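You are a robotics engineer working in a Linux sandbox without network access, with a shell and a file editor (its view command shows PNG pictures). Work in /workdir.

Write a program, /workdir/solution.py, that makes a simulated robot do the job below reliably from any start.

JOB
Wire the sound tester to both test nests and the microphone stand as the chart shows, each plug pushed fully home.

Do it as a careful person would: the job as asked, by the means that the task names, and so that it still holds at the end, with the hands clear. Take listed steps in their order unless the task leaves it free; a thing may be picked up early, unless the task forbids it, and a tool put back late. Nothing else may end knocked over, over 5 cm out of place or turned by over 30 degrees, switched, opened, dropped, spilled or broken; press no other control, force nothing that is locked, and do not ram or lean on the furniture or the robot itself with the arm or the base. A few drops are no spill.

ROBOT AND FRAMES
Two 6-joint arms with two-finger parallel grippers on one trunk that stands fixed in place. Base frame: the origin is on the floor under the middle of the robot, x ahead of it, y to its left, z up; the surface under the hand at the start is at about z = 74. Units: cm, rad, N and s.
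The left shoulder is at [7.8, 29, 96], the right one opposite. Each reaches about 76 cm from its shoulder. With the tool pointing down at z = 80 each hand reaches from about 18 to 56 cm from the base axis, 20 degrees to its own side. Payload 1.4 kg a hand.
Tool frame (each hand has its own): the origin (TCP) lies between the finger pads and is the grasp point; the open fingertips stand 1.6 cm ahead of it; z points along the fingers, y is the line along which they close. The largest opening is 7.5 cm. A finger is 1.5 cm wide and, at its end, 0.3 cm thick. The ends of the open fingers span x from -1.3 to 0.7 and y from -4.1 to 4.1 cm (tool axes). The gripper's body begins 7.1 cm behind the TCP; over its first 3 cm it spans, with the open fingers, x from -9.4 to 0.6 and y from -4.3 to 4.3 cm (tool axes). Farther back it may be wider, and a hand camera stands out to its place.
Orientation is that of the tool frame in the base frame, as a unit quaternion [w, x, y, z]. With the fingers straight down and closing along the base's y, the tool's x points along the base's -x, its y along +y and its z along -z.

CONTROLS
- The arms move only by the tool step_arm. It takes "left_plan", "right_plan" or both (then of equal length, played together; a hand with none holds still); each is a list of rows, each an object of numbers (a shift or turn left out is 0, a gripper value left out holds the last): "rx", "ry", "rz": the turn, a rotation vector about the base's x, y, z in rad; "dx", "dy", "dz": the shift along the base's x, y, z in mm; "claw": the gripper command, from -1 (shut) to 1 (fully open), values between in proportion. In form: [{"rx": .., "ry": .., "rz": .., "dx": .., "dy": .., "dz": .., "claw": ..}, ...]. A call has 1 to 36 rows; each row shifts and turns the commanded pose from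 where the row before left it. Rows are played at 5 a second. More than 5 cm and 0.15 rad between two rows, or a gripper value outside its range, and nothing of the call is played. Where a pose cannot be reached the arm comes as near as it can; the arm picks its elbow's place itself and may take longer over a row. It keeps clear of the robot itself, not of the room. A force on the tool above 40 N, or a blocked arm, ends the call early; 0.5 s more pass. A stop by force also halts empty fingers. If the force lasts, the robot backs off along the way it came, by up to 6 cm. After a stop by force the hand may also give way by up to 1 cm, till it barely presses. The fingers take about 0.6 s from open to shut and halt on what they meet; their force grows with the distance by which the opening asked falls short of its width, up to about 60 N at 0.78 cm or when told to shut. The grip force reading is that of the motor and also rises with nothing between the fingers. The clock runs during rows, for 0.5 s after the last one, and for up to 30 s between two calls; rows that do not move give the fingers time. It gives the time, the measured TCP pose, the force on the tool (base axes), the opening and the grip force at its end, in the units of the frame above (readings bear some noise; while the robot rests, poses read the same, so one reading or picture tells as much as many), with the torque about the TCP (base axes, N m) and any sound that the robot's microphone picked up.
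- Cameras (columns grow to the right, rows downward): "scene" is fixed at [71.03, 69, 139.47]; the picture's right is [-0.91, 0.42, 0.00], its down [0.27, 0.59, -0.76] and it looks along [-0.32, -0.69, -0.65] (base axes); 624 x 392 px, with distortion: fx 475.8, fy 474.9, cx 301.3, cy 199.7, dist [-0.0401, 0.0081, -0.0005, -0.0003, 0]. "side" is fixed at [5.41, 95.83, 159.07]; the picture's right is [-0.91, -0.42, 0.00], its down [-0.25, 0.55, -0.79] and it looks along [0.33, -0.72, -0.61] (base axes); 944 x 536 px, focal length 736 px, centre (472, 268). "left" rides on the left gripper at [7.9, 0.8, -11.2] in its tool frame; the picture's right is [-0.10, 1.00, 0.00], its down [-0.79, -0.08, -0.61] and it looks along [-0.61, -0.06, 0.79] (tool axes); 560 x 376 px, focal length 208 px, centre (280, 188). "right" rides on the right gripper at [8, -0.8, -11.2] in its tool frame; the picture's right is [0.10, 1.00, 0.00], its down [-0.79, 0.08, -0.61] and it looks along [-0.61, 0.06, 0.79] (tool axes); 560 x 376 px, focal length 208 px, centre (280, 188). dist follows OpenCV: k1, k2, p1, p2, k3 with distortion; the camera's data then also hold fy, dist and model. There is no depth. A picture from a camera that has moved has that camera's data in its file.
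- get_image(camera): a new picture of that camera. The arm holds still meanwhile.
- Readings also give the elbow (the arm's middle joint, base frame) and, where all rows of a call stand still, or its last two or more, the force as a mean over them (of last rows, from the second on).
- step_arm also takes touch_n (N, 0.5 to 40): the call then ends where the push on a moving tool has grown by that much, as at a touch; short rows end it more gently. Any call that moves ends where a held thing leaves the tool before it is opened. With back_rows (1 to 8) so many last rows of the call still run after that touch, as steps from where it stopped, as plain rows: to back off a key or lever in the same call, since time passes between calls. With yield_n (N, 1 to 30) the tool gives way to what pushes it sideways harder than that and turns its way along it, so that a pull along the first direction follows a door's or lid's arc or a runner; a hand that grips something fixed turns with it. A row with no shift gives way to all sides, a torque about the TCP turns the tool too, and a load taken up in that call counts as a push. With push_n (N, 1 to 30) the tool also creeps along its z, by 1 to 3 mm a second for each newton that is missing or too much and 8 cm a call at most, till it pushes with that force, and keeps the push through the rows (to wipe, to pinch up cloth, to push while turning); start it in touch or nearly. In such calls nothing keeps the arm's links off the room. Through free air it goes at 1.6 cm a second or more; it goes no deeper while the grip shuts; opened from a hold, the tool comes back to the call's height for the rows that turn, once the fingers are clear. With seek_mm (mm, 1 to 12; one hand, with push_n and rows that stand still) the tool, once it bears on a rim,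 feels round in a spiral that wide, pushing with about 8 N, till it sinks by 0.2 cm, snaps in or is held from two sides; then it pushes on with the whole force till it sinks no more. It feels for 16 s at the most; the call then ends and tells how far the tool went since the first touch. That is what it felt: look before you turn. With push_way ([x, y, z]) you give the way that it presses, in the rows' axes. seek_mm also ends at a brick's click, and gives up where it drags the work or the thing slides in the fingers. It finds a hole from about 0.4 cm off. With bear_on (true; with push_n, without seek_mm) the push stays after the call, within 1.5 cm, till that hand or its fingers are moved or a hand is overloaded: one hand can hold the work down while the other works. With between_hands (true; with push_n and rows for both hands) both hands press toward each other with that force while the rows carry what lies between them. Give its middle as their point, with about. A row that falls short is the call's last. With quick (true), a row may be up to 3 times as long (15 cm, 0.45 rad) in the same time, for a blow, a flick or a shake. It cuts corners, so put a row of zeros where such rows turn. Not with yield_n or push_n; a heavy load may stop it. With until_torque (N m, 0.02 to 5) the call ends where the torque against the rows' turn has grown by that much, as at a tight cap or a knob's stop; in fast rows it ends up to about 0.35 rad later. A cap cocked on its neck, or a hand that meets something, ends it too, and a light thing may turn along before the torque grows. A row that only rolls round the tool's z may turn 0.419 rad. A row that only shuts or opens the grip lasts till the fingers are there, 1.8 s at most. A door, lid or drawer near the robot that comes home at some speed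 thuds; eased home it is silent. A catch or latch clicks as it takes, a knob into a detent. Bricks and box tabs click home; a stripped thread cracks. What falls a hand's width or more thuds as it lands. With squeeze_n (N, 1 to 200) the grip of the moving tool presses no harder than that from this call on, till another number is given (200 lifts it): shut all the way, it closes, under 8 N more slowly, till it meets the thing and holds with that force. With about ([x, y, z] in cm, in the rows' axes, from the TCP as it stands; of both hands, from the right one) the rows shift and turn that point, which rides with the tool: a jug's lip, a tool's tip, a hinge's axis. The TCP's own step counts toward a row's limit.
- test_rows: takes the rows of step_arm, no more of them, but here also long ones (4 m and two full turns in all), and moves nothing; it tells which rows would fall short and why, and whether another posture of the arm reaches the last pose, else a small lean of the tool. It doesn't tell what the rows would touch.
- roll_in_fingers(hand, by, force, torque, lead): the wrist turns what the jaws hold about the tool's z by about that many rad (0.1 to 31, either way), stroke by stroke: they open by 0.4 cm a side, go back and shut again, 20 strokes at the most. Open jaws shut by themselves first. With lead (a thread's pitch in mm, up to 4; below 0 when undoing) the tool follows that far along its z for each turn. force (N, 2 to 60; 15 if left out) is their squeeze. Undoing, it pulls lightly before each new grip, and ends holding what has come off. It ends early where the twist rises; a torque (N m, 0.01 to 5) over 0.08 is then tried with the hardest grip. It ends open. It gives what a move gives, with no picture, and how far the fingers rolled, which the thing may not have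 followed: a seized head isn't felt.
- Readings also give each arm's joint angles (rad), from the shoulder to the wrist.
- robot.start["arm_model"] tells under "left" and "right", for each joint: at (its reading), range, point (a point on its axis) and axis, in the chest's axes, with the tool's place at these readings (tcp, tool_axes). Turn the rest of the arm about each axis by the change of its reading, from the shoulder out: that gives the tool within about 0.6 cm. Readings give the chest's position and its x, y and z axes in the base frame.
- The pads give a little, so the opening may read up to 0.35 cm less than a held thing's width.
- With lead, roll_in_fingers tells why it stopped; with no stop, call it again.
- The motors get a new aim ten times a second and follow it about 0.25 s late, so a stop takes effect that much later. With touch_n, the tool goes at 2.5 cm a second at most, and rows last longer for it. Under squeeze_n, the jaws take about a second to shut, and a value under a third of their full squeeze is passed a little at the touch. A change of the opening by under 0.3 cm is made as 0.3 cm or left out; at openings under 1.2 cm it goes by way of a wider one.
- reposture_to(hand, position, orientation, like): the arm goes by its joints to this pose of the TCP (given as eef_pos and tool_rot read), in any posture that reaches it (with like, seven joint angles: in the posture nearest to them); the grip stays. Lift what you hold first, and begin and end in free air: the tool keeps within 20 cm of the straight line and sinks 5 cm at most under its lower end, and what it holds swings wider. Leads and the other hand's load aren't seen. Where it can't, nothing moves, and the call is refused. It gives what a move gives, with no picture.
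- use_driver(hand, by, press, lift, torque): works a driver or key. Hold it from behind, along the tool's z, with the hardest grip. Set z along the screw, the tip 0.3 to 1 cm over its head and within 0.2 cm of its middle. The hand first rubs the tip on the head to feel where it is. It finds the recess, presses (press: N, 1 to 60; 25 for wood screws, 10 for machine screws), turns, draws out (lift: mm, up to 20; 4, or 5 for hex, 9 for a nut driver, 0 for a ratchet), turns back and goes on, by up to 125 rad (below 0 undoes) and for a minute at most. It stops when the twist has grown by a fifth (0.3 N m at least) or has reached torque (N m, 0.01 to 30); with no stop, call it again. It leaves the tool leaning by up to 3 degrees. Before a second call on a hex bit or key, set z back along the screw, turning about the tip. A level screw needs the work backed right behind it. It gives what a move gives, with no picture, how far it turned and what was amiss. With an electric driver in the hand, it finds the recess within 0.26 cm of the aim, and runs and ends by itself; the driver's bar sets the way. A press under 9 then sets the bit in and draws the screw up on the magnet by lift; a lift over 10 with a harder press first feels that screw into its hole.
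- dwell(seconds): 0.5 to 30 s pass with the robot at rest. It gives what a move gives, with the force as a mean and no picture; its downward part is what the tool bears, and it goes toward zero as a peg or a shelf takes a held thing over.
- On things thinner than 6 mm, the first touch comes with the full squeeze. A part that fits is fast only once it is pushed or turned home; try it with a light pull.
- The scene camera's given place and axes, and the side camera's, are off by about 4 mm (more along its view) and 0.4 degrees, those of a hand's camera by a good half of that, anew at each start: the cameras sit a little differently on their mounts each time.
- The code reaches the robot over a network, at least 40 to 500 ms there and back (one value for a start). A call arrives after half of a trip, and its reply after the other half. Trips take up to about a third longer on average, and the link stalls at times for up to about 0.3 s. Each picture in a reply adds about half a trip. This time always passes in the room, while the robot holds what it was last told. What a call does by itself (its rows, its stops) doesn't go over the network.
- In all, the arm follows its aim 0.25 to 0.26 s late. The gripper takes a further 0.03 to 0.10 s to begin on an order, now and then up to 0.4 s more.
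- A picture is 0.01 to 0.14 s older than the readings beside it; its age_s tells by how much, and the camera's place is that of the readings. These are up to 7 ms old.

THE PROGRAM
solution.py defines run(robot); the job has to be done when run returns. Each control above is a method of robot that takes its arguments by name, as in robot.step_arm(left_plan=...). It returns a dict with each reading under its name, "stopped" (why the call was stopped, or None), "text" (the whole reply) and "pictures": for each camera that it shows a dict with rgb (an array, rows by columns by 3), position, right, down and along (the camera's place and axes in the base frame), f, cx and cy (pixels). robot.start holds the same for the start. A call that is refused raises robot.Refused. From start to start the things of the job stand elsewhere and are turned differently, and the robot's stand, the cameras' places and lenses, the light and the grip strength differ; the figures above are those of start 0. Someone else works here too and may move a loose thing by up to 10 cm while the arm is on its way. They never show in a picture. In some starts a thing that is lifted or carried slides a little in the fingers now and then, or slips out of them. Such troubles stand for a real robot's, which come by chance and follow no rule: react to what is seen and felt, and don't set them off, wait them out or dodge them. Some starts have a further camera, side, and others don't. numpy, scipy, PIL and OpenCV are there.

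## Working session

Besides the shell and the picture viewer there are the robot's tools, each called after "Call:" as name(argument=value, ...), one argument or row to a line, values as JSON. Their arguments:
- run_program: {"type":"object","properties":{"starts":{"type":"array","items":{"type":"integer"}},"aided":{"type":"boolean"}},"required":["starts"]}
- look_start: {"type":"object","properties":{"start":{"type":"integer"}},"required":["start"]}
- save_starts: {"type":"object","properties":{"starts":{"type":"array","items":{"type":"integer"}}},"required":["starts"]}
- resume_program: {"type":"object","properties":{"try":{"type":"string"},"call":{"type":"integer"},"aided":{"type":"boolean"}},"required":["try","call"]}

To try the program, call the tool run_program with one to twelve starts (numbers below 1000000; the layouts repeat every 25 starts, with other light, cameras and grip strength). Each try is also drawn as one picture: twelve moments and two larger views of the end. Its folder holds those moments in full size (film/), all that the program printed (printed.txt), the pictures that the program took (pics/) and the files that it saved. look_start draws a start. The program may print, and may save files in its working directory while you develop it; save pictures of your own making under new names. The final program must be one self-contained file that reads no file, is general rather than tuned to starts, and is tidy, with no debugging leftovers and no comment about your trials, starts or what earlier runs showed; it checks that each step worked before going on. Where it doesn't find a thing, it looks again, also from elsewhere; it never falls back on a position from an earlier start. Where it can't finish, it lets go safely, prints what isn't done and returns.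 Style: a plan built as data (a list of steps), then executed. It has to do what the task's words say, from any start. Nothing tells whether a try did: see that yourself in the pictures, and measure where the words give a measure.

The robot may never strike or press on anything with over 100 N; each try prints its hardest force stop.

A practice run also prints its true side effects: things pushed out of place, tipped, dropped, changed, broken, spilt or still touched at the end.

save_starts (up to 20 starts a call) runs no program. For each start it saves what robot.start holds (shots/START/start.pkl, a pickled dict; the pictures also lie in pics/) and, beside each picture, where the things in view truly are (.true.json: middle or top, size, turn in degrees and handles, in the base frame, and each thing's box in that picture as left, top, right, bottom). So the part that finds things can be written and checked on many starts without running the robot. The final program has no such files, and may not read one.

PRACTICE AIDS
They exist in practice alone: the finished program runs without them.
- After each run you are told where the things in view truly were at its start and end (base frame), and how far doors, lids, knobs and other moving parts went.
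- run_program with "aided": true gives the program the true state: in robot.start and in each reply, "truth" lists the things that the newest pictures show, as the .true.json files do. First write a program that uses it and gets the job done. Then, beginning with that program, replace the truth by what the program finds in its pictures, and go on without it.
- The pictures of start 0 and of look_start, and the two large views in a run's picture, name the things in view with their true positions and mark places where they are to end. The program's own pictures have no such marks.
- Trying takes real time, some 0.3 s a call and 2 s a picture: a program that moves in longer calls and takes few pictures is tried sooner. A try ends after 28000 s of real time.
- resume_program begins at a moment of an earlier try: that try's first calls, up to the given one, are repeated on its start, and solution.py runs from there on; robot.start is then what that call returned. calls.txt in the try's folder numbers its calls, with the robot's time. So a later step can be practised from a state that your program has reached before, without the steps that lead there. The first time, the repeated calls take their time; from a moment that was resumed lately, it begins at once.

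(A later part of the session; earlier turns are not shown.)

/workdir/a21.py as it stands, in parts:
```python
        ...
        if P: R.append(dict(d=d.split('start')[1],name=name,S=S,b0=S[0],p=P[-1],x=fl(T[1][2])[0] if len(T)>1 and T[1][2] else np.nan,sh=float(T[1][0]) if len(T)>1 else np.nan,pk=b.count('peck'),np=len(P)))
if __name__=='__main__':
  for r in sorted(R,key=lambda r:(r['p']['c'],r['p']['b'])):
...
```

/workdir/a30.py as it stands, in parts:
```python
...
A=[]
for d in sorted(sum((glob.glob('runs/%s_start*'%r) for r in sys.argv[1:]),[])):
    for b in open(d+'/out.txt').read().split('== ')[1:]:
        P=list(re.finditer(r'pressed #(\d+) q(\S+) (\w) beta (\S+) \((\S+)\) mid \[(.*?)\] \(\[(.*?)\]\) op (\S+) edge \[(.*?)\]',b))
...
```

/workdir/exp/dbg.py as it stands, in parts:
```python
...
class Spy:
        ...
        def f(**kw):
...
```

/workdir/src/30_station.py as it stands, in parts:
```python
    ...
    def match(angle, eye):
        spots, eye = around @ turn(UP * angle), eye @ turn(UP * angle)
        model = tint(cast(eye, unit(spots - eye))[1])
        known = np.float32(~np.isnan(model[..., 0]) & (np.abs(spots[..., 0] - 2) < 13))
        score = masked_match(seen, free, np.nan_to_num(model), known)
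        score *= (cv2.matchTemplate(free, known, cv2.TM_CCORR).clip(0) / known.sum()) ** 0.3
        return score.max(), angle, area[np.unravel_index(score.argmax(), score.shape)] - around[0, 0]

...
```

Call:
run_program(
  starts=[38,40,46,49,48,36,39,44,45,43,32,35],
  aided=true,
)

```text
start 38: the program ran to its end; ended at 4267 s after 2514 calls; force stops 0; side effects: none; picture: runs/016_start38/film.png
truly, at the start (base frame, cm): red lead middle [40.3, 31.6, 74.3]; red plug middle [33.3, 40.4, 74.6], turned -100.0 degrees; red plug middle [32.3, 35.4, 74.6], turned -100.0 degrees; white lead middle [36.9, 14.7, 74.3]; white plug middle [26.3, 18.6, 74.6], turned -97.0 degrees; white plug middle [26.3, 13.5, 74.6], turned -98.0 degrees; white lead middle [33.2, 8.2, 74.4]; white plug middle [21.8, 7.1, 74.6], turned -72.0 degrees; white plug middle [23.5, 2.2, 74.6], turned -71.0 degrees; red lead middle [33.5, -13.6, 74.3]; red plug middle [24.7, -7.5, 74.6], turned -111.0 degrees; red plug middle [22.8, -12.3, 74.6], turned -111.0 degrees; yellow lead middle [39.6, -25.1, 74.3]; yellow plug middle [28.7, -22.2, 74.7], turned -92.0 degrees; yellow plug middle [28.5, -27.4, 74.7], turned -92.0 degrees; test speaker middle [58.8, -11.0, 80.6], turned -90.0 degrees
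truly, at the end (base frame, cm): red lead middle [52.1, 21.2, 87.1]; red plug middle [48.0, 30.4, 79.7], turned -87.0 degrees; red plug middle [48.0, 20.0, 80.3], turned -75.0 degrees; white lead middle [42.1, 14.0, 80.1]; white plug middle [48.0, 15.4, 80.1], turned 135.0 degrees; white plug middle [29.6, 9.0, 74.6], turned 148.0 degrees; white lead middle [47.0, 1.7, 83.1]; white plug middle [48.0, -13.5, 79.5], turned 28.0 degrees; white plug middle [48.0, 11.0, 80.1], turned -157.0 degrees; red lead middle [47.9, -4.0, 81.7]; red plug middle [48.0, 6.4, 80.3], turned 69.0 degrees; red plug middle [48.0, -8.4, 79.7], turned -78.0 degrees; yellow lead middle [49.0, -12.1, 81.4]; yellow plug middle [48.0, 2.0, 79.3], turned -83.0 degrees; yellow plug middle [48.0, -23.2, 78.7], turned -91.0 degrees; test speaker middle [58.8, 33.0, 80.6], turned -90.0 degrees
white lead: the plug won't tilt in the fingers
white lead: the plug won't tilt in the fingers
white lead: the plug doesn't snap in
white lead: the plug won't tilt in the fingers
white lead: the plug won't tilt in the fingers
white lead: the plug won't tilt in the fingers
white lead: the plug won't tilt in the fingers
white lead: the plug won't tilt in the fingers
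white lead: the plug won't tilt in the fingers
white lead: the plug won't tilt in the fingers
white lead: the plug won't tilt in the fingers
white lead: the plug won't tilt in the fingers
white lead: the plug won't tilt in the fingers
white lead: the plug won't tilt in the fingers
white lead: the plug won't tilt in the fingers
white lead: the plug won't tilt in the fingers
white lead: the plug won't tilt in the fingers
white lead: the plug won't tilt in the fingers
white lead: the plug won't tilt in the fingers
white lead: the plug won't tilt in the fingers
white lead: the plug won't tilt in the fingers
white lead: the plug won't tilt in the fingers
white lead: the plug won't tilt in the fingers
white lead: the plug won't tilt in the fingers
white lead: the plug won't tilt in the fingers
white lead: the plug won't tilt in the fingers
white lead: the plug won't tilt in the fingers
white lead: the plug won't tilt in the fingers
Not done: join tester AUDIO 1 to nest 1 AUDIO

start 40: the program ran to its end; ended at 1146 s after 658 calls; force stops 0; side effects: none; picture: runs/016_start40/film.png
truly, at the start (base frame, cm): red lead middle [46.3, 15.0, 74.3]; red plug middle [37.5, 17.1, 74.6], turned -57.0 degrees; red plug middle [40.4, 12.8, 74.6], turned -57.0 degrees; white lead middle [36.1, 4.2, 74.4]; white plug middle [26.7, 10.0, 74.6], turned -110.0 degrees; white plug middle [25.3, 5.0, 74.6], turned -106.0 degrees; white lead middle [38.3, -3.5, 74.4]; white plug middle [27.7, -2.9, 74.6], turned -80.0 degrees; white plug middle [27.2, -7.9, 74.6], turned -79.0 degrees; red lead middle [47.4, -19.5, 74.2]; red plug middle [40.5, -17.2, 74.6], turned -92.0 degrees; red plug middle [40.4, -22.4, 74.6], turned -92.0 degrees; yellow lead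 middle [42.6, -31.4, 74.3]; yellow plug middle [32.5, -30.3, 74.7], turned -99.0 degrees; yellow plug middle [31.7, -35.4, 74.7], turned -99.0 degrees; test speaker middle [63.8, -26.0, 80.6], turned -90.0 degrees
truly, at the end (base frame, cm): red lead middle [55.3, 7.7, 86.7]; red plug middle [53.0, 15.4, 79.7], turned -116.0 degrees; red plug middle [53.0, 5.0, 80.3], turned -144.0 degrees; white lead middle [52.6, 6.5, 83.6]; white plug middle [53.0, 0.5, 80.1], turned 102.0 degrees; white plug middle [53.0, 20.6, 79.5], turned 108.0 degrees; white lead middle [52.3, -13.4, 81.8]; white plug middle [53.0, -4.0, 80.1], turned -52.0 degrees; white plug middle [53.0, -28.5, 79.5], turned 29.0 degrees; red lead middle [54.1, -13.3, 86.4]; red plug middle [53.0, -8.6, 80.3], turned -58.0 degrees; red plug middle [53.0, -23.3, 79.7], turned -73.0 degrees; yellow lead middle [55.8, -25.2, 87.5]; yellow plug middle [53.0, -13.0, 79.3], turned -61.0 degrees; yellow plug middle [53.0, -38.2, 78.7], turned -108.0 degrees; test speaker middle [63.8, -26.0, 80.6], turned -90.0 degrees
All leads are plugged in.

start 46: the program ran to its end; ended at 5683 s after 2777 calls; force stops 0; side effects: none; picture: runs/016_start46/film.png
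truly, at the start (base frame, cm): red lead middle [37.4, 37.6, 74.3]; red plug middle [26.3, 37.3, 74.6], turned -75.0 degrees; red plug middle [27.6, 32.3, 74.6], turned -75.0 degrees; white lead middle [39.9, 13.2, 74.3]; white plug middle [29.5, 14.7, 74.6], turned -65.0 degrees; white plug middle [31.7, 10.0, 74.6], turned -65.0 degrees; white lead middle [38.8, 0.5, 74.2]; white plug middle [30.3, 4.4, 74.6], turned -121.0 degrees; white plug middle [27.6, 0.0, 74.6], turned -121.0 degrees; red lead middle [32.2, -11.7, 74.3]; red plug middle [21.6, -9.8, 74.6], turned -86.0 degrees; red plug middle [22.0, -15.0, 74.6], turned -86.0 degrees; yellow lead middle [42.5, -22.8, 74.3]; yellow plug middle [36.9, -21.7, 74.7], turned -116.0 degrees; yellow plug middle [34.6, -26.4, 74.7], turned -116.0 degrees; test speaker middle [58.8, 28.0, 80.6], turned -90.0 degrees
truly, at the end (base frame, cm): red lead middle [49.3, 24.1, 81.9]; red plug middle [48.0, 25.4, 79.7], turned -84.0 degrees; red plug middle [48.1, 15.0, 80.4], turned 26.0 degrees; white lead middle [46.0, 19.5, 80.5]; white plug middle [48.0, 10.5, 80.1], turned -124.0 degrees; white plug middle [48.0, 30.6, 79.5], turned -108.0 degrees; white lead middle [30.5, 2.7, 75.8]; white plug middle [27.9, 7.6, 74.6], turned 51.0 degrees; white plug middle [30.0, 7.5, 74.6], turned 54.0 degrees; red lead middle [51.1, -6.2, 88.2]; red plug middle [48.0, 1.5, 80.3], turned 178.0 degrees; red plug middle [48.0, -13.4, 79.7], turned -59.0 degrees; yellow lead middle [49.0, -16.7, 87.0]; yellow plug middle [48.0, -3.0, 79.3], turned -29.0 degrees; yellow plug middle [48.0, -28.2, 78.7], turned -97.0 degrees; test speaker middle [58.8, 28.0, 80.6], turned -90.0 degrees
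white lead: the plug is held too near its nose
white lead: the plug is held too near its nose
white lead: the plug is held too near its nose
white lead: the plug is held too near its nose
white lead: the plug is held too near its nose
white lead: the plug is held too near its nose
white lead: the pin doesn't find the hole
white lead: the plug is held too near its nose
white lead: the plug is held too near its nose
white lead: the plug is held too near its nose
white lead: the plug is held too near its nose
white lead: the plug is held too near its nose
white lead: the plug is held too near its nose
white lead: the plug is held too near its nose
white lead: the fingers can't get down to the plug
white lead: the fingers can't get down to the plug
white lead: the fingers can't get down to the plug
white lead: the plug is held too near its nose
white lead: the fingers can't get down to the plug
white lead: the plug is held too near its nose
white lead: the plug is held too near its nose
white lead: there is no plug between the fingers
white lead: the plug won't tilt in the fingers
white lead: the plug is held too near its nose
white lead: the plug isn't where it was
white lead: the plug is held too near its nose
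white lead: the plug is held too near its nose
white lead: the plug isn't where it was
white lead: the plug is held too near its nose
white lead: the pin doesn't find the hole
white lead: the fingers can't get down to the plug
white lead: the plug won't tilt in the fingers
white lead: the plug won't tilt in the fingers
white lead: the plug is held too near its nose
white lead: there is no plug between the fingers
white lead: the plug won't tilt in the fingers
white lead: the plug won't tilt in the fingers
white lead: the fingers can't get down to the plug
white lead: the pin doesn't find the hole
Not done: join tester AUDIO 2 to nest 2 AUDIO

start 49: the program ran to its end; ended at 1453 s after 709 calls; force stops 0; side effects: none; picture: runs/016_start49/film.png
truly, at the start (base frame, cm): red lead middle [38.1, 18.3, 74.2]; red plug middle [27.9, 23.5, 74.6], turned -93.0 degrees; red plug middle [27.6, 18.4, 74.6], turned -93.0 degrees; white lead middle [37.4, -2.5, 74.3]; white plug middle [28.4, 3.8, 74.6], turned -112.0 degrees; white plug middle [26.5, -1.0, 74.6], turned -112.0 degrees; white lead middle [44.5, -13.0, 77.0]; white plug middle [34.5, -8.9, 74.6], turned -95.0 degrees; white plug middle [34.1, -14.1, 74.6], turned -95.0 degrees; red lead middle [32.8, -16.4, 74.3]; red plug middle [26.4, -8.0, 74.6], turned -88.0 degrees; red plug middle [26.5, -13.2, 74.6], turned -88.0 degrees; yellow lead middle [41.2, -34.6, 74.3]; yellow plug middle [33.4, -36.8, 74.7], turned -99.0 degrees; yellow plug middle [32.6, -41.9, 74.7], turned -99.0 degrees; test speaker middle [58.8, -26.0, 80.6], turned -90.0 degrees
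truly, at the end (base frame, cm): red lead middle [49.2, 13.2, 82.2]; red plug middle [48.0, 15.4, 79.8], turned -154.0 degrees; red plug middle [48.0, 5.0, 80.3], turned 61.0 degrees; white lead middle [46.7, 8.5, 82.1]; white plug middle [48.1, 20.6, 79.5], turned 157.0 degrees; white plug middle [48.0, 0.5, 80.1], turned -136.0 degrees; white lead middle [49.4, -15.9, 82.6]; white plug middle [48.0, -4.0, 80.1], turned -48.0 degrees; white plug middle [48.0, -28.6, 79.5], turned -35.0 degrees; red lead middle [48.8, -19.1, 82.5]; red plug middle [48.0, -8.5, 80.4], turned -56.0 degrees; red plug middle [48.0, -23.4, 79.7], turned -67.0 degrees; yellow lead middle [50.7, -25.1, 87.9]; yellow plug middle [48.0, -13.0, 79.3], turned -59.0 degrees; yellow plug middle [48.0, -38.2, 78.7], turned -111.0 degrees; test speaker middle [58.8, -26.0, 80.6], turned -90.0 degrees
red lead: the plug won't tilt in the fingers
white lead: the plug is held too near its nose
All leads are plugged in.

start 48: the program ran to its end; ended at 1750 s after 962 calls; force stops 1, the hardest at 40 N; side effects: none; picture: runs/016_start48/film.png
truly, at the start (base frame, cm): red lead middle [41.0, 22.0, 74.3]; red plug middle [34.9, 31.3, 74.6], turned -100.0 degrees; red plug middle [34.0, 26.2, 74.6], turned -100.0 degrees; white lead middle [37.7, 2.7, 74.3]; white plug middle [28.6, 8.8, 74.6], turned -110.0 degrees; white plug middle [26.8, 4.0, 74.6], turned -110.0 degrees; white lead middle [33.9, -5.7, 74.3]; white plug middle [23.3, -1.4, 74.6], turned -99.0 degrees; white plug middle [22.5, -6.5, 74.6], turned -99.0 degrees; red lead middle [32.7, -20.2, 74.3]; red plug middle [22.7, -16.3, 74.6], turned -97.0 degrees; red plug middle [22.1, -21.4, 74.6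], turned -97.0 degrees; yellow lead middle [37.8, -37.3, 74.3]; yellow plug middle [27.4, -30.9, 74.7], turned -110.0 degrees; yellow plug middle [25.6, -35.7, 74.7], turned -110.0 degrees; test speaker middle [58.8, -21.0, 80.6], turned -90.0 degrees
truly, at the end (base frame, cm): red lead middle [47.1, 12.6, 82.3]; red plug middle [48.0, 10.0, 80.3], turned 54.0 degrees; red plug middle [48.0, 20.4, 79.7], turned -95.0 degrees; white lead middle [47.3, 13.8, 82.0]; white plug middle [48.0, 25.6, 79.5], turned 166.0 degrees; white plug middle [48.0, 5.5, 80.1], turned -129.0 degrees; white lead middle [49.7, -11.3, 88.6]; white plug middle [48.0, 1.0, 80.1], turned -127.0 degrees; white plug middle [48.1, -23.6, 79.5], turned -20.0 degrees; red lead middle [48.0, -13.8, 82.1]; red plug middle [48.1, -3.5, 80.4], turned 149.0 degrees; red plug middle [48.0, -18.4, 79.7], turned -86.0 degrees; yellow lead middle [52.4, -21.7, 84.6]; yellow plug middle [48.0, -8.0, 79.3], turned 179.0 degrees; yellow plug middle [48.0, -33.2, 78.7], turned -103.0 degrees; test speaker middle [58.8, 23.0, 80.6], turned -90.0 degrees
red lead: the plug won't tilt in the fingers
red lead: the plug won't tilt in the fingers
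red lead: the plug won't tilt in the fingers
red lead: the plug won't tilt in the fingers
red lead: the plug won't tilt in the fingers
red lead: the plug won't tilt in the fingers
stopped in row 10 (right hand): the force on the tool passed its limit at 40 N (the readings are from after the stop); the commanded pose is now the measured one
All leads are plugged in.

start 36: the program ran to its end; ended at 1287 s after 737 calls; force stops 0; side effects: none; picture: runs/016_start36/film.png
truly, at the start (base frame, cm): red lead middle [37.7, 18.4, 74.3]; red plug middle [29.4, 25.8, 74.6], turned -118.0 degrees; red plug middle [26.9, 21.2, 74.6], turned -118.0 degrees; white lead middle [43.4, 8.1, 74.3]; white plug middle [33.0, 12.0, 74.6], turned -90.0 degrees; white plug middle [32.9, 6.9, 74.6], turned -90.0 degrees; white lead middle [39.2, -7.9, 74.4]; white plug middle [30.7, 0.6, 74.6], turned -126.0 degrees; white plug middle [29.0, -4.8, 74.6], turned -119.0 degrees; red lead middle [35.9, -15.0, 74.3]; red plug middle [26.0, -11.5, 74.6], turned -97.0 degrees; red plug middle [25.0, -16.4, 74.6], turned -96.0 degrees; yellow lead middle [42.1, -18.2, 74.4]; yellow plug middle [30.2, -21.0, 74.7], turned -64.0 degrees; yellow plug middle [32.5, -25.9, 74.7], turned -63.0 degrees; test speaker middle [63.8, -21.0, 80.6], turned -90.0 degrees
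truly, at the end (base frame, cm): red lead middle [54.1, 16.1, 88.4]; red plug middle [53.0, 20.4, 79.7], turned 180.0 degrees; red plug middle [53.0, 10.0, 80.3], turned -103.0 degrees; white lead middle [53.6, 13.6, 82.4]; white plug middle [53.0, 25.6, 79.5], turned -176.0 degrees; white plug middle [53.0, 5.5, 80.1], turned -127.0 degrees; white lead middle [54.8, -11.3, 88.4]; white plug middle [53.0, 1.0, 80.1], turned -116.0 degrees; white plug middle [53.1, -23.6, 79.5], turned -20.0 degrees; red lead middle [56.2, -10.1, 89.2]; red plug middle [53.1, -3.5, 80.4], turned -108.0 degrees; red plug middle [53.0, -18.4, 79.7], turned -67.0 degrees; yellow lead middle [56.2, -20.0, 87.9]; yellow plug middle [53.0, -8.0, 79.3], turned -94.0 degrees; yellow plug middle [53.0, -33.2, 78.7], turned -87.0 degrees
red lead: the plug won't tilt in the fingers
red lead: the plug won't tilt in the fingers
red lead: the plug won't tilt in the fingers
All leads are plugged in.

start 39: the program ran to its end; ended at 1167 s after 604 calls; force stops 3, the hardest at 51 N; side effects: none; picture: runs/016_start39/film.png
truly, at the start (base frame, cm): red lead middle [46.1, 31.3, 74.3]; red plug middle [38.2, 37.3, 74.6], turned -67.0 degrees; red plug middle [40.2, 32.5, 74.6], turned -67.0 degrees; white lead middle [37.5, 14.0, 74.3]; white plug middle [29.3, 21.4, 74.6], turned -118.0 degrees; white plug middle [26.9, 16.8, 74.6], turned -118.0 degrees; white lead middle [48.5, 7.8, 77.9]; white plug middle [38.7, 10.6, 74.6], turned -70.0 degrees; white plug middle [40.5, 5.7, 74.6], turned -70.0 degrees; red lead middle [37.0, -2.0, 74.3]; red plug middle [28.2, 4.2, 74.6], turned -111.0 degrees; red plug middle [26.4, -0.6, 74.6], turned -111.0 degrees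; yellow lead middle [39.5, -14.0, 74.3]; yellow plug middle [27.7, -11.1, 74.7], turned -92.0 degrees; yellow plug middle [27.5, -16.3, 74.7], turned -92.0 degrees; test speaker middle [63.8, -11.0, 80.6], turned -90.0 degrees
truly, at the end (base frame, cm): red lead middle [53.1, 20.3, 82.9]; red plug middle [53.0, 30.4, 79.7], turned -99.0 degrees; red plug middle [53.0, 20.0, 80.3], turned -112.0 degrees; white lead middle [52.3, 22.7, 81.9]; white plug middle [53.0, 35.6, 79.5], turned 159.0 degrees; white plug middle [53.0, 15.5, 80.1], turned -118.0 degrees; white lead middle [54.9, -1.7, 86.5]; white plug middle [53.0, 11.0, 80.1], turned -112.0 degrees; white plug middle [53.0, -13.6, 79.5], turned -63.0 degrees; red lead middle [56.4, -3.0, 87.8]; red plug middle [53.0, 6.5, 80.3], turned -125.0 degrees; red plug middle [53.1, -8.4, 79.8], turned -21.0 degrees; yellow lead middle [55.2, -10.0, 88.2]; yellow plug middle [53.0, 2.0, 79.3], turned -85.0 degrees; yellow plug middle [53.0, -23.2, 78.7], turned -76.0 degrees; test speaker middle [63.8, 33.0, 80.6], turned -90.0 degrees
stopped in row 10 (right hand): the force on the tool passed its limit at 40 N (the readings are from after the stop); the commanded pose is now the measured one
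white lead: stopped in row 10 (left hand): the force on the tool passed its limit at 51 N (the readings are from after the stop); the commanded pose is now the measured one
white lead: stopped in row 7 (left hand): the force on the tool passed its limit at 50 N (the readings are from after the stop); the commanded pose is now the measured one
All leads are plugged in.

start 44: the program ran to its end; ended at 1064 s after 588 calls; force stops 1, the hardest at 40 N; side effects: none; picture: runs/016_start44/film.png
truly, at the start (base frame, cm): red lead middle [38.2, 31.3, 74.3]; red plug middle [30.0, 38.8, 74.6], turned -119.0 degrees; red plug middle [27.5, 34.3, 74.6], turned -119.0 degrees; white lead middle [41.8, 19.5, 74.3]; white plug middle [35.1, 22.0, 74.6], turned -114.0 degrees; white plug middle [33.0, 17.3, 74.6], turned -114.0 degrees; white lead middle [38.1, 9.7, 74.2]; white plug middle [27.1, 11.8, 74.6], turned -83.0 degrees; white plug middle [27.7, 6.7, 74.6], turned -83.0 degrees; red lead middle [30.5, 2.0, 74.3]; red plug middle [19.9, 0.6, 74.6], turned -68.0 degrees; red plug middle [21.8, -4.3, 74.6], turned -69.0 degrees; yellow lead middle [38.2, -13.8, 74.3]; yellow plug middle [26.9, -17.8, 74.7], turned -63.0 degrees; yellow plug middle [29.3, -22.4, 74.7], turned -63.0 degrees; test speaker middle [58.8, 38.0, 80.6], turned -90.0 degrees
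truly, at the end (base frame, cm): red lead middle [52.5, 31.2, 83.6]; red plug middle [48.0, 35.4, 79.7], turned -77.0 degrees; red plug middle [48.0, 25.0, 80.3], turned -53.0 degrees; white lead middle [47.6, 29.4, 81.8]; white plug middle [48.0, 40.6, 79.5], turned 113.0 degrees; white plug middle [48.0, 20.5, 80.1], turned -113.0 degrees; white lead middle [48.7, 3.6, 85.2]; white plug middle [48.0, -8.6, 79.5], turned -146.0 degrees; white plug middle [48.0, 16.0, 80.1], turned -121.0 degrees; red lead middle [48.0, 5.3, 83.2]; red plug middle [48.1, 11.5, 80.3], turned -167.0 degrees; red plug middle [48.0, -3.4, 79.7], turned -49.0 degrees; yellow lead middle [50.3, -7.1, 83.5]; yellow plug middle [48.0, 7.0, 79.3], turned 161.0 degrees; yellow plug middle [48.0, -18.2, 78.7], turned -83.0 degrees; test speaker middle [58.8, 38.0, 80.6], turned -90.0 degrees
stopped in row 9 (left hand): the force on the tool passed its limit at 40 N (the readings are from after the stop); the commanded pose is now the measured one
All leads are plugged in.

start 45: the program ran to its end; ended at 1317 s after 747 calls; force stops 0; side effects: none; picture: runs/016_start45/film.png
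truly, at the start (base frame, cm): red lead middle [47.0, 20.7, 74.2]; red plug middle [39.5, 25.7, 74.6], turned -82.0 degrees; red plug middle [40.3, 20.6, 74.6], turned -82.0 degrees; white lead middle [43.6, 4.6, 74.3]; white plug middle [35.4, 8.4, 74.6], turned -124.0 degrees; white plug middle [32.6, 4.1, 74.6], turned -124.0 degrees; white lead middle [46.8, -4.6, 74.2]; white plug middle [39.0, -0.4, 74.6], turned -86.0 degrees; white plug middle [39.4, -5.6, 74.6], turned -86.0 degrees; red lead middle [33.6, -6.7, 74.3]; red plug middle [25.0, 0.5, 74.6], turned -97.0 degrees; red plug middle [24.4, -4.7, 74.6], turned -97.0 degrees; yellow lead middle [46.9, -26.0, 74.3]; yellow plug middle [39.3, -23.4, 74.7], turned -107.0 degrees; yellow plug middle [37.7, -28.3, 74.7], turned -107.0 degrees; test speaker middle [63.8, -21.0, 80.6], turned -90.0 degrees
truly, at the end (base frame, cm): red lead middle [53.8, 11.8, 84.3]; red plug middle [53.0, 20.4, 79.7], turned -92.0 degrees; red plug middle [53.0, 10.0, 80.3], turned -119.0 degrees; white lead middle [52.4, 13.2, 81.6]; white plug middle [53.1, 25.6, 79.5], turned 130.0 degrees; white plug middle [53.0, 5.5, 80.1], turned -128.0 degrees; white lead middle [51.1, -10.8, 85.1]; white plug middle [53.0, -23.6, 79.5], turned 178.0 degrees; white plug middle [53.0, 1.0, 80.1], turned -128.0 degrees; red lead middle [51.2, -7.1, 84.0]; red plug middle [53.0, -18.3, 79.8], turned 94.0 degrees; red plug middle [53.0, -3.5, 80.4], turned 39.0 degrees; yellow lead middle [52.2, -20.9, 84.2]; yellow plug middle [53.0, -8.0, 79.3], turned -37.0 degrees; yellow plug middle [53.0, -33.2, 78.7], turned -104.0 degrees
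red lead: the plug won't tilt in the fingers
red lead: the plug won't tilt in the fingers
All leads are plugged in.

start 43: the program ran to its end; ended at 1160 s after 675 calls; force stops 0; side effects: none; picture: runs/016_start43/film.png
truly, at the start (base frame, cm): red lead middle [47.3, 38.9, 74.2]; red plug middle [37.2, 34.1, 74.6], turned -51.0 degrees; red plug middle [40.4, 30.1, 74.6], turned -51.0 degrees; white lead middle [45.4, 12.1, 74.3]; white plug middle [37.1, 15.8, 74.6], turned -109.0 degrees; white plug middle [35.5, 10.9, 74.6], turned -109.0 degrees; white lead middle [35.8, -0.2, 74.2]; white plug middle [25.0, 2.6, 74.6], turned -96.0 degrees; white plug middle [24.4, -2.5, 74.6], turned -96.0 degrees; red lead middle [45.4, -9.5, 74.3]; red plug middle [37.6, -5.7, 74.6], turned -113.0 degrees; red plug middle [35.6, -10.5, 74.6], turned -113.0 degrees; yellow lead middle [45.8, -22.5, 74.3]; yellow plug middle [36.5, -25.2, 74.7], turned -70.0 degrees; yellow plug middle [38.2, -30.0, 74.7], turned -70.0 degrees; test speaker middle [63.8, -16.0, 80.6], turned -90.0 degrees
truly, at the end (base frame, cm): red lead middle [54.4, 23.9, 81.9]; red plug middle [53.0, 25.4, 79.7], turned -87.0 degrees; red plug middle [53.0, 15.0, 80.3], turned -7.0 degrees; white lead middle [52.6, 18.8, 82.0]; white plug middle [53.0, 30.6, 79.5], turned -119.0 degrees; white plug middle [53.0, 10.5, 80.1], turned -123.0 degrees; white lead middle [53.8, -5.2, 83.7]; white plug middle [53.0, -18.6, 79.5], turned 147.0 degrees; white plug middle [53.0, 6.0, 80.1], turned -128.0 degrees; red lead middle [52.5, -10.0, 81.4]; red plug middle [53.0, 1.5, 80.3], turned 103.0 degrees; red plug middle [53.0, -13.5, 79.7], turned -148.0 degrees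; yellow lead middle [54.6, -15.8, 88.1]; yellow plug middle [53.0, -3.0, 79.3], turned -68.0 degrees; yellow plug middle [53.0, -28.2, 78.7], turned -98.0 degrees; test speaker middle [63.8, 28.0, 80.6], turned -90.0 degrees
red lead: the plug won't tilt in the fingers
red lead: the fingers can't get down to the plug
white lead: the fingers can't get down to the plug
All leads are plugged in.

start 32: the program ran to its end; ended at 1571 s after 952 calls; force stops 0; side effects: none; picture: runs/016_start32/film.png
truly, at the start (base frame, cm): red lead middle [41.3, 29.2, 74.3]; red plug middle [34.4, 36.9, 74.6], turned -81.0 degrees; red plug middle [35.2, 31.8, 74.6], turned -81.0 degrees; white lead middle [33.0, 13.9, 74.3]; white plug middle [22.8, 18.0, 74.6], turned -98.0 degrees; white plug middle [22.1, 12.9, 74.6], turned -98.0 degrees; white lead middle [34.4, 2.3, 74.3]; white plug middle [23.0, 2.7, 74.6], turned -79.0 degrees; white plug middle [24.0, -2.4, 74.6], turned -79.0 degrees; red lead middle [41.4, -9.1, 74.2]; red plug middle [34.3, -5.2, 74.6], turned -109.0 degrees; red plug middle [32.6, -10.1, 74.6], turned -109.0 degrees; yellow lead middle [42.1, -20.8, 75.4]; yellow plug middle [33.2, -18.8, 74.7], turned -69.0 degrees; yellow plug middle [35.1, -23.6, 74.7], turned -69.0 degrees; test speaker middle [58.8, 28.0, 80.6], turned -90.0 degrees
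truly, at the end (base frame, cm): red lead middle [50.3, 17.9, 83.2]; red plug middle [48.0, 25.4, 79.7], turned -85.0 degrees; red plug middle [48.0, 15.0, 80.3], turned 26.0 degrees; white lead middle [49.7, 18.8, 83.5]; white plug middle [48.0, 30.6, 79.5], turned -151.0 degrees; white plug middle [48.0, 10.5, 80.1], turned -123.0 degrees; white lead middle [47.4, -4.1, 83.5]; white plug middle [48.0, 6.0, 80.1], turned -3.0 degrees; white plug middle [48.0, -18.6, 79.5], turned 58.0 degrees; red lead middle [49.9, -4.5, 88.2]; red plug middle [48.0, 1.4, 80.4], turned -83.0 degrees; red plug middle [48.0, -13.3, 79.7], turned -78.0 degrees; yellow lead middle [49.4, -16.5, 87.0]; yellow plug middle [48.0, -3.0, 79.3], turned -56.0 degrees; yellow plug middle [48.0, -28.2, 78.7], turned -80.0 degrees; test speaker middle [58.8, 28.0, 80.6], turned -90.0 degrees
red lead: the plug won't tilt in the fingers
red lead: the plug won't tilt in the fingers
red lead: the plug won't tilt in the fingers
red lead: the plug won't tilt in the fingers
white lead: the plug is held too near its nose
All leads are plugged in.

start 35: the program ran to its end; ended at 3095 s after 1639 calls; force stops 0; side effects: none; picture: runs/016_start35/film.png
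truly, at the start (base frame, cm): red lead middle [42.9, 34.8, 74.2]; red plug middle [32.3, 39.1, 74.6], turned -90.0 degrees; red plug middle [32.3, 33.9, 74.6], turned -90.0 degrees; white lead middle [45.2, 21.9, 74.3]; white plug middle [36.8, 25.2, 74.6], turned -110.0 degrees; white plug middle [35.0, 20.4, 74.6], turned -110.0 degrees; white lead middle [47.2, 10.8, 74.4]; white plug middle [41.7, 13.9, 74.6], turned -116.0 degrees; white plug middle [39.4, 9.3, 74.6], turned -116.0 degrees; red lead middle [39.5, 3.3, 74.3]; red plug middle [28.8, 6.2, 74.6], turned -76.0 degrees; red plug middle [30.1, 1.1, 74.6], turned -76.0 degrees; yellow lead middle [47.4, -13.6, 74.3]; yellow plug middle [40.0, -16.4, 74.7], turned -79.0 degrees; yellow plug middle [41.0, -21.4, 74.7], turned -79.0 degrees; test speaker middle [63.8, -6.0, 80.6], turned -90.0 degrees
truly, at the end (base frame, cm): red lead middle [53.7, 33.8, 82.4]; red plug middle [53.0, 35.4, 79.7], turned -74.0 degrees; red plug middle [53.0, 25.0, 80.3], turned 59.0 degrees; white lead middle [52.7, 29.1, 81.9]; white plug middle [53.0, 40.6, 79.5], turned -98.0 degrees; white plug middle [53.0, 20.5, 80.1], turned -111.0 degrees; white lead middle [54.5, 5.4, 84.5]; white plug middle [53.0, 16.0, 80.1], turned -106.0 degrees; white plug middle [53.0, -8.6, 79.5], turned -57.0 degrees; red lead middle [49.4, -9.9, 77.4]; red plug middle [53.0, -3.5, 79.8], turned -73.0 degrees; red plug middle [47.5, -12.0, 75.4], turned 86.0 degrees; yellow lead middle [53.4, -7.0, 86.9]; yellow plug middle [53.0, 7.0, 79.3], turned -102.0 degrees; yellow plug middle [53.0, -18.2, 78.7], turned -85.0 degrees; test speaker middle [63.8, 38.0, 80.6], turned -90.0 degrees
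red lead: the plug won't tilt in the fingers
red lead: the plug won't tilt in the fingers
red lead: the plug won't tilt in the fingers
red lead: the fingers can't get down to the plug
red lead: the plug isn't where it was
red lead: the plug isn't where it was
red lead: there is no plug between the fingers
red lead: there is no plug between the fingers
red lead: the plug isn't where it was
red lead: the plug isn't where it was
red lead: the plug isn't where it was
red lead: the plug isn't where it was
red lead: the plug isn't where it was
red lead: the plug isn't where it was
red lead: the plug isn't where it was
red lead: the plug isn't where it was
red lead: the plug isn't where it was
red lead: the plug isn't where it was
red lead: the plug isn't where it was
red lead: the plug isn't where it was
red lead: the plug isn't where it was
red lead: the plug isn't where it was
red lead: the plug isn't where it was
red lead: the plug isn't where it was
red lead: the plug isn't where it was
red lead: the plug isn't where it was
red lead: the plug isn't where it was
red lead: the plug isn't where it was
red lead: the plug isn't where it was
red lead: the plug isn't where it was
red lead: the plug isn't where it was
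red lead: the plug isn't where it was
red lead: the plug isn't where it was
red lead: the plug isn't where it was
red lead: the plug isn't where it was
red lead: the plug isn't where it was
red lead: the plug isn't where it was
red lead: the plug isn't where it was
red lead: the plug isn't where it was
Not done: join tester POWER 2 to nest 2 POWER
```

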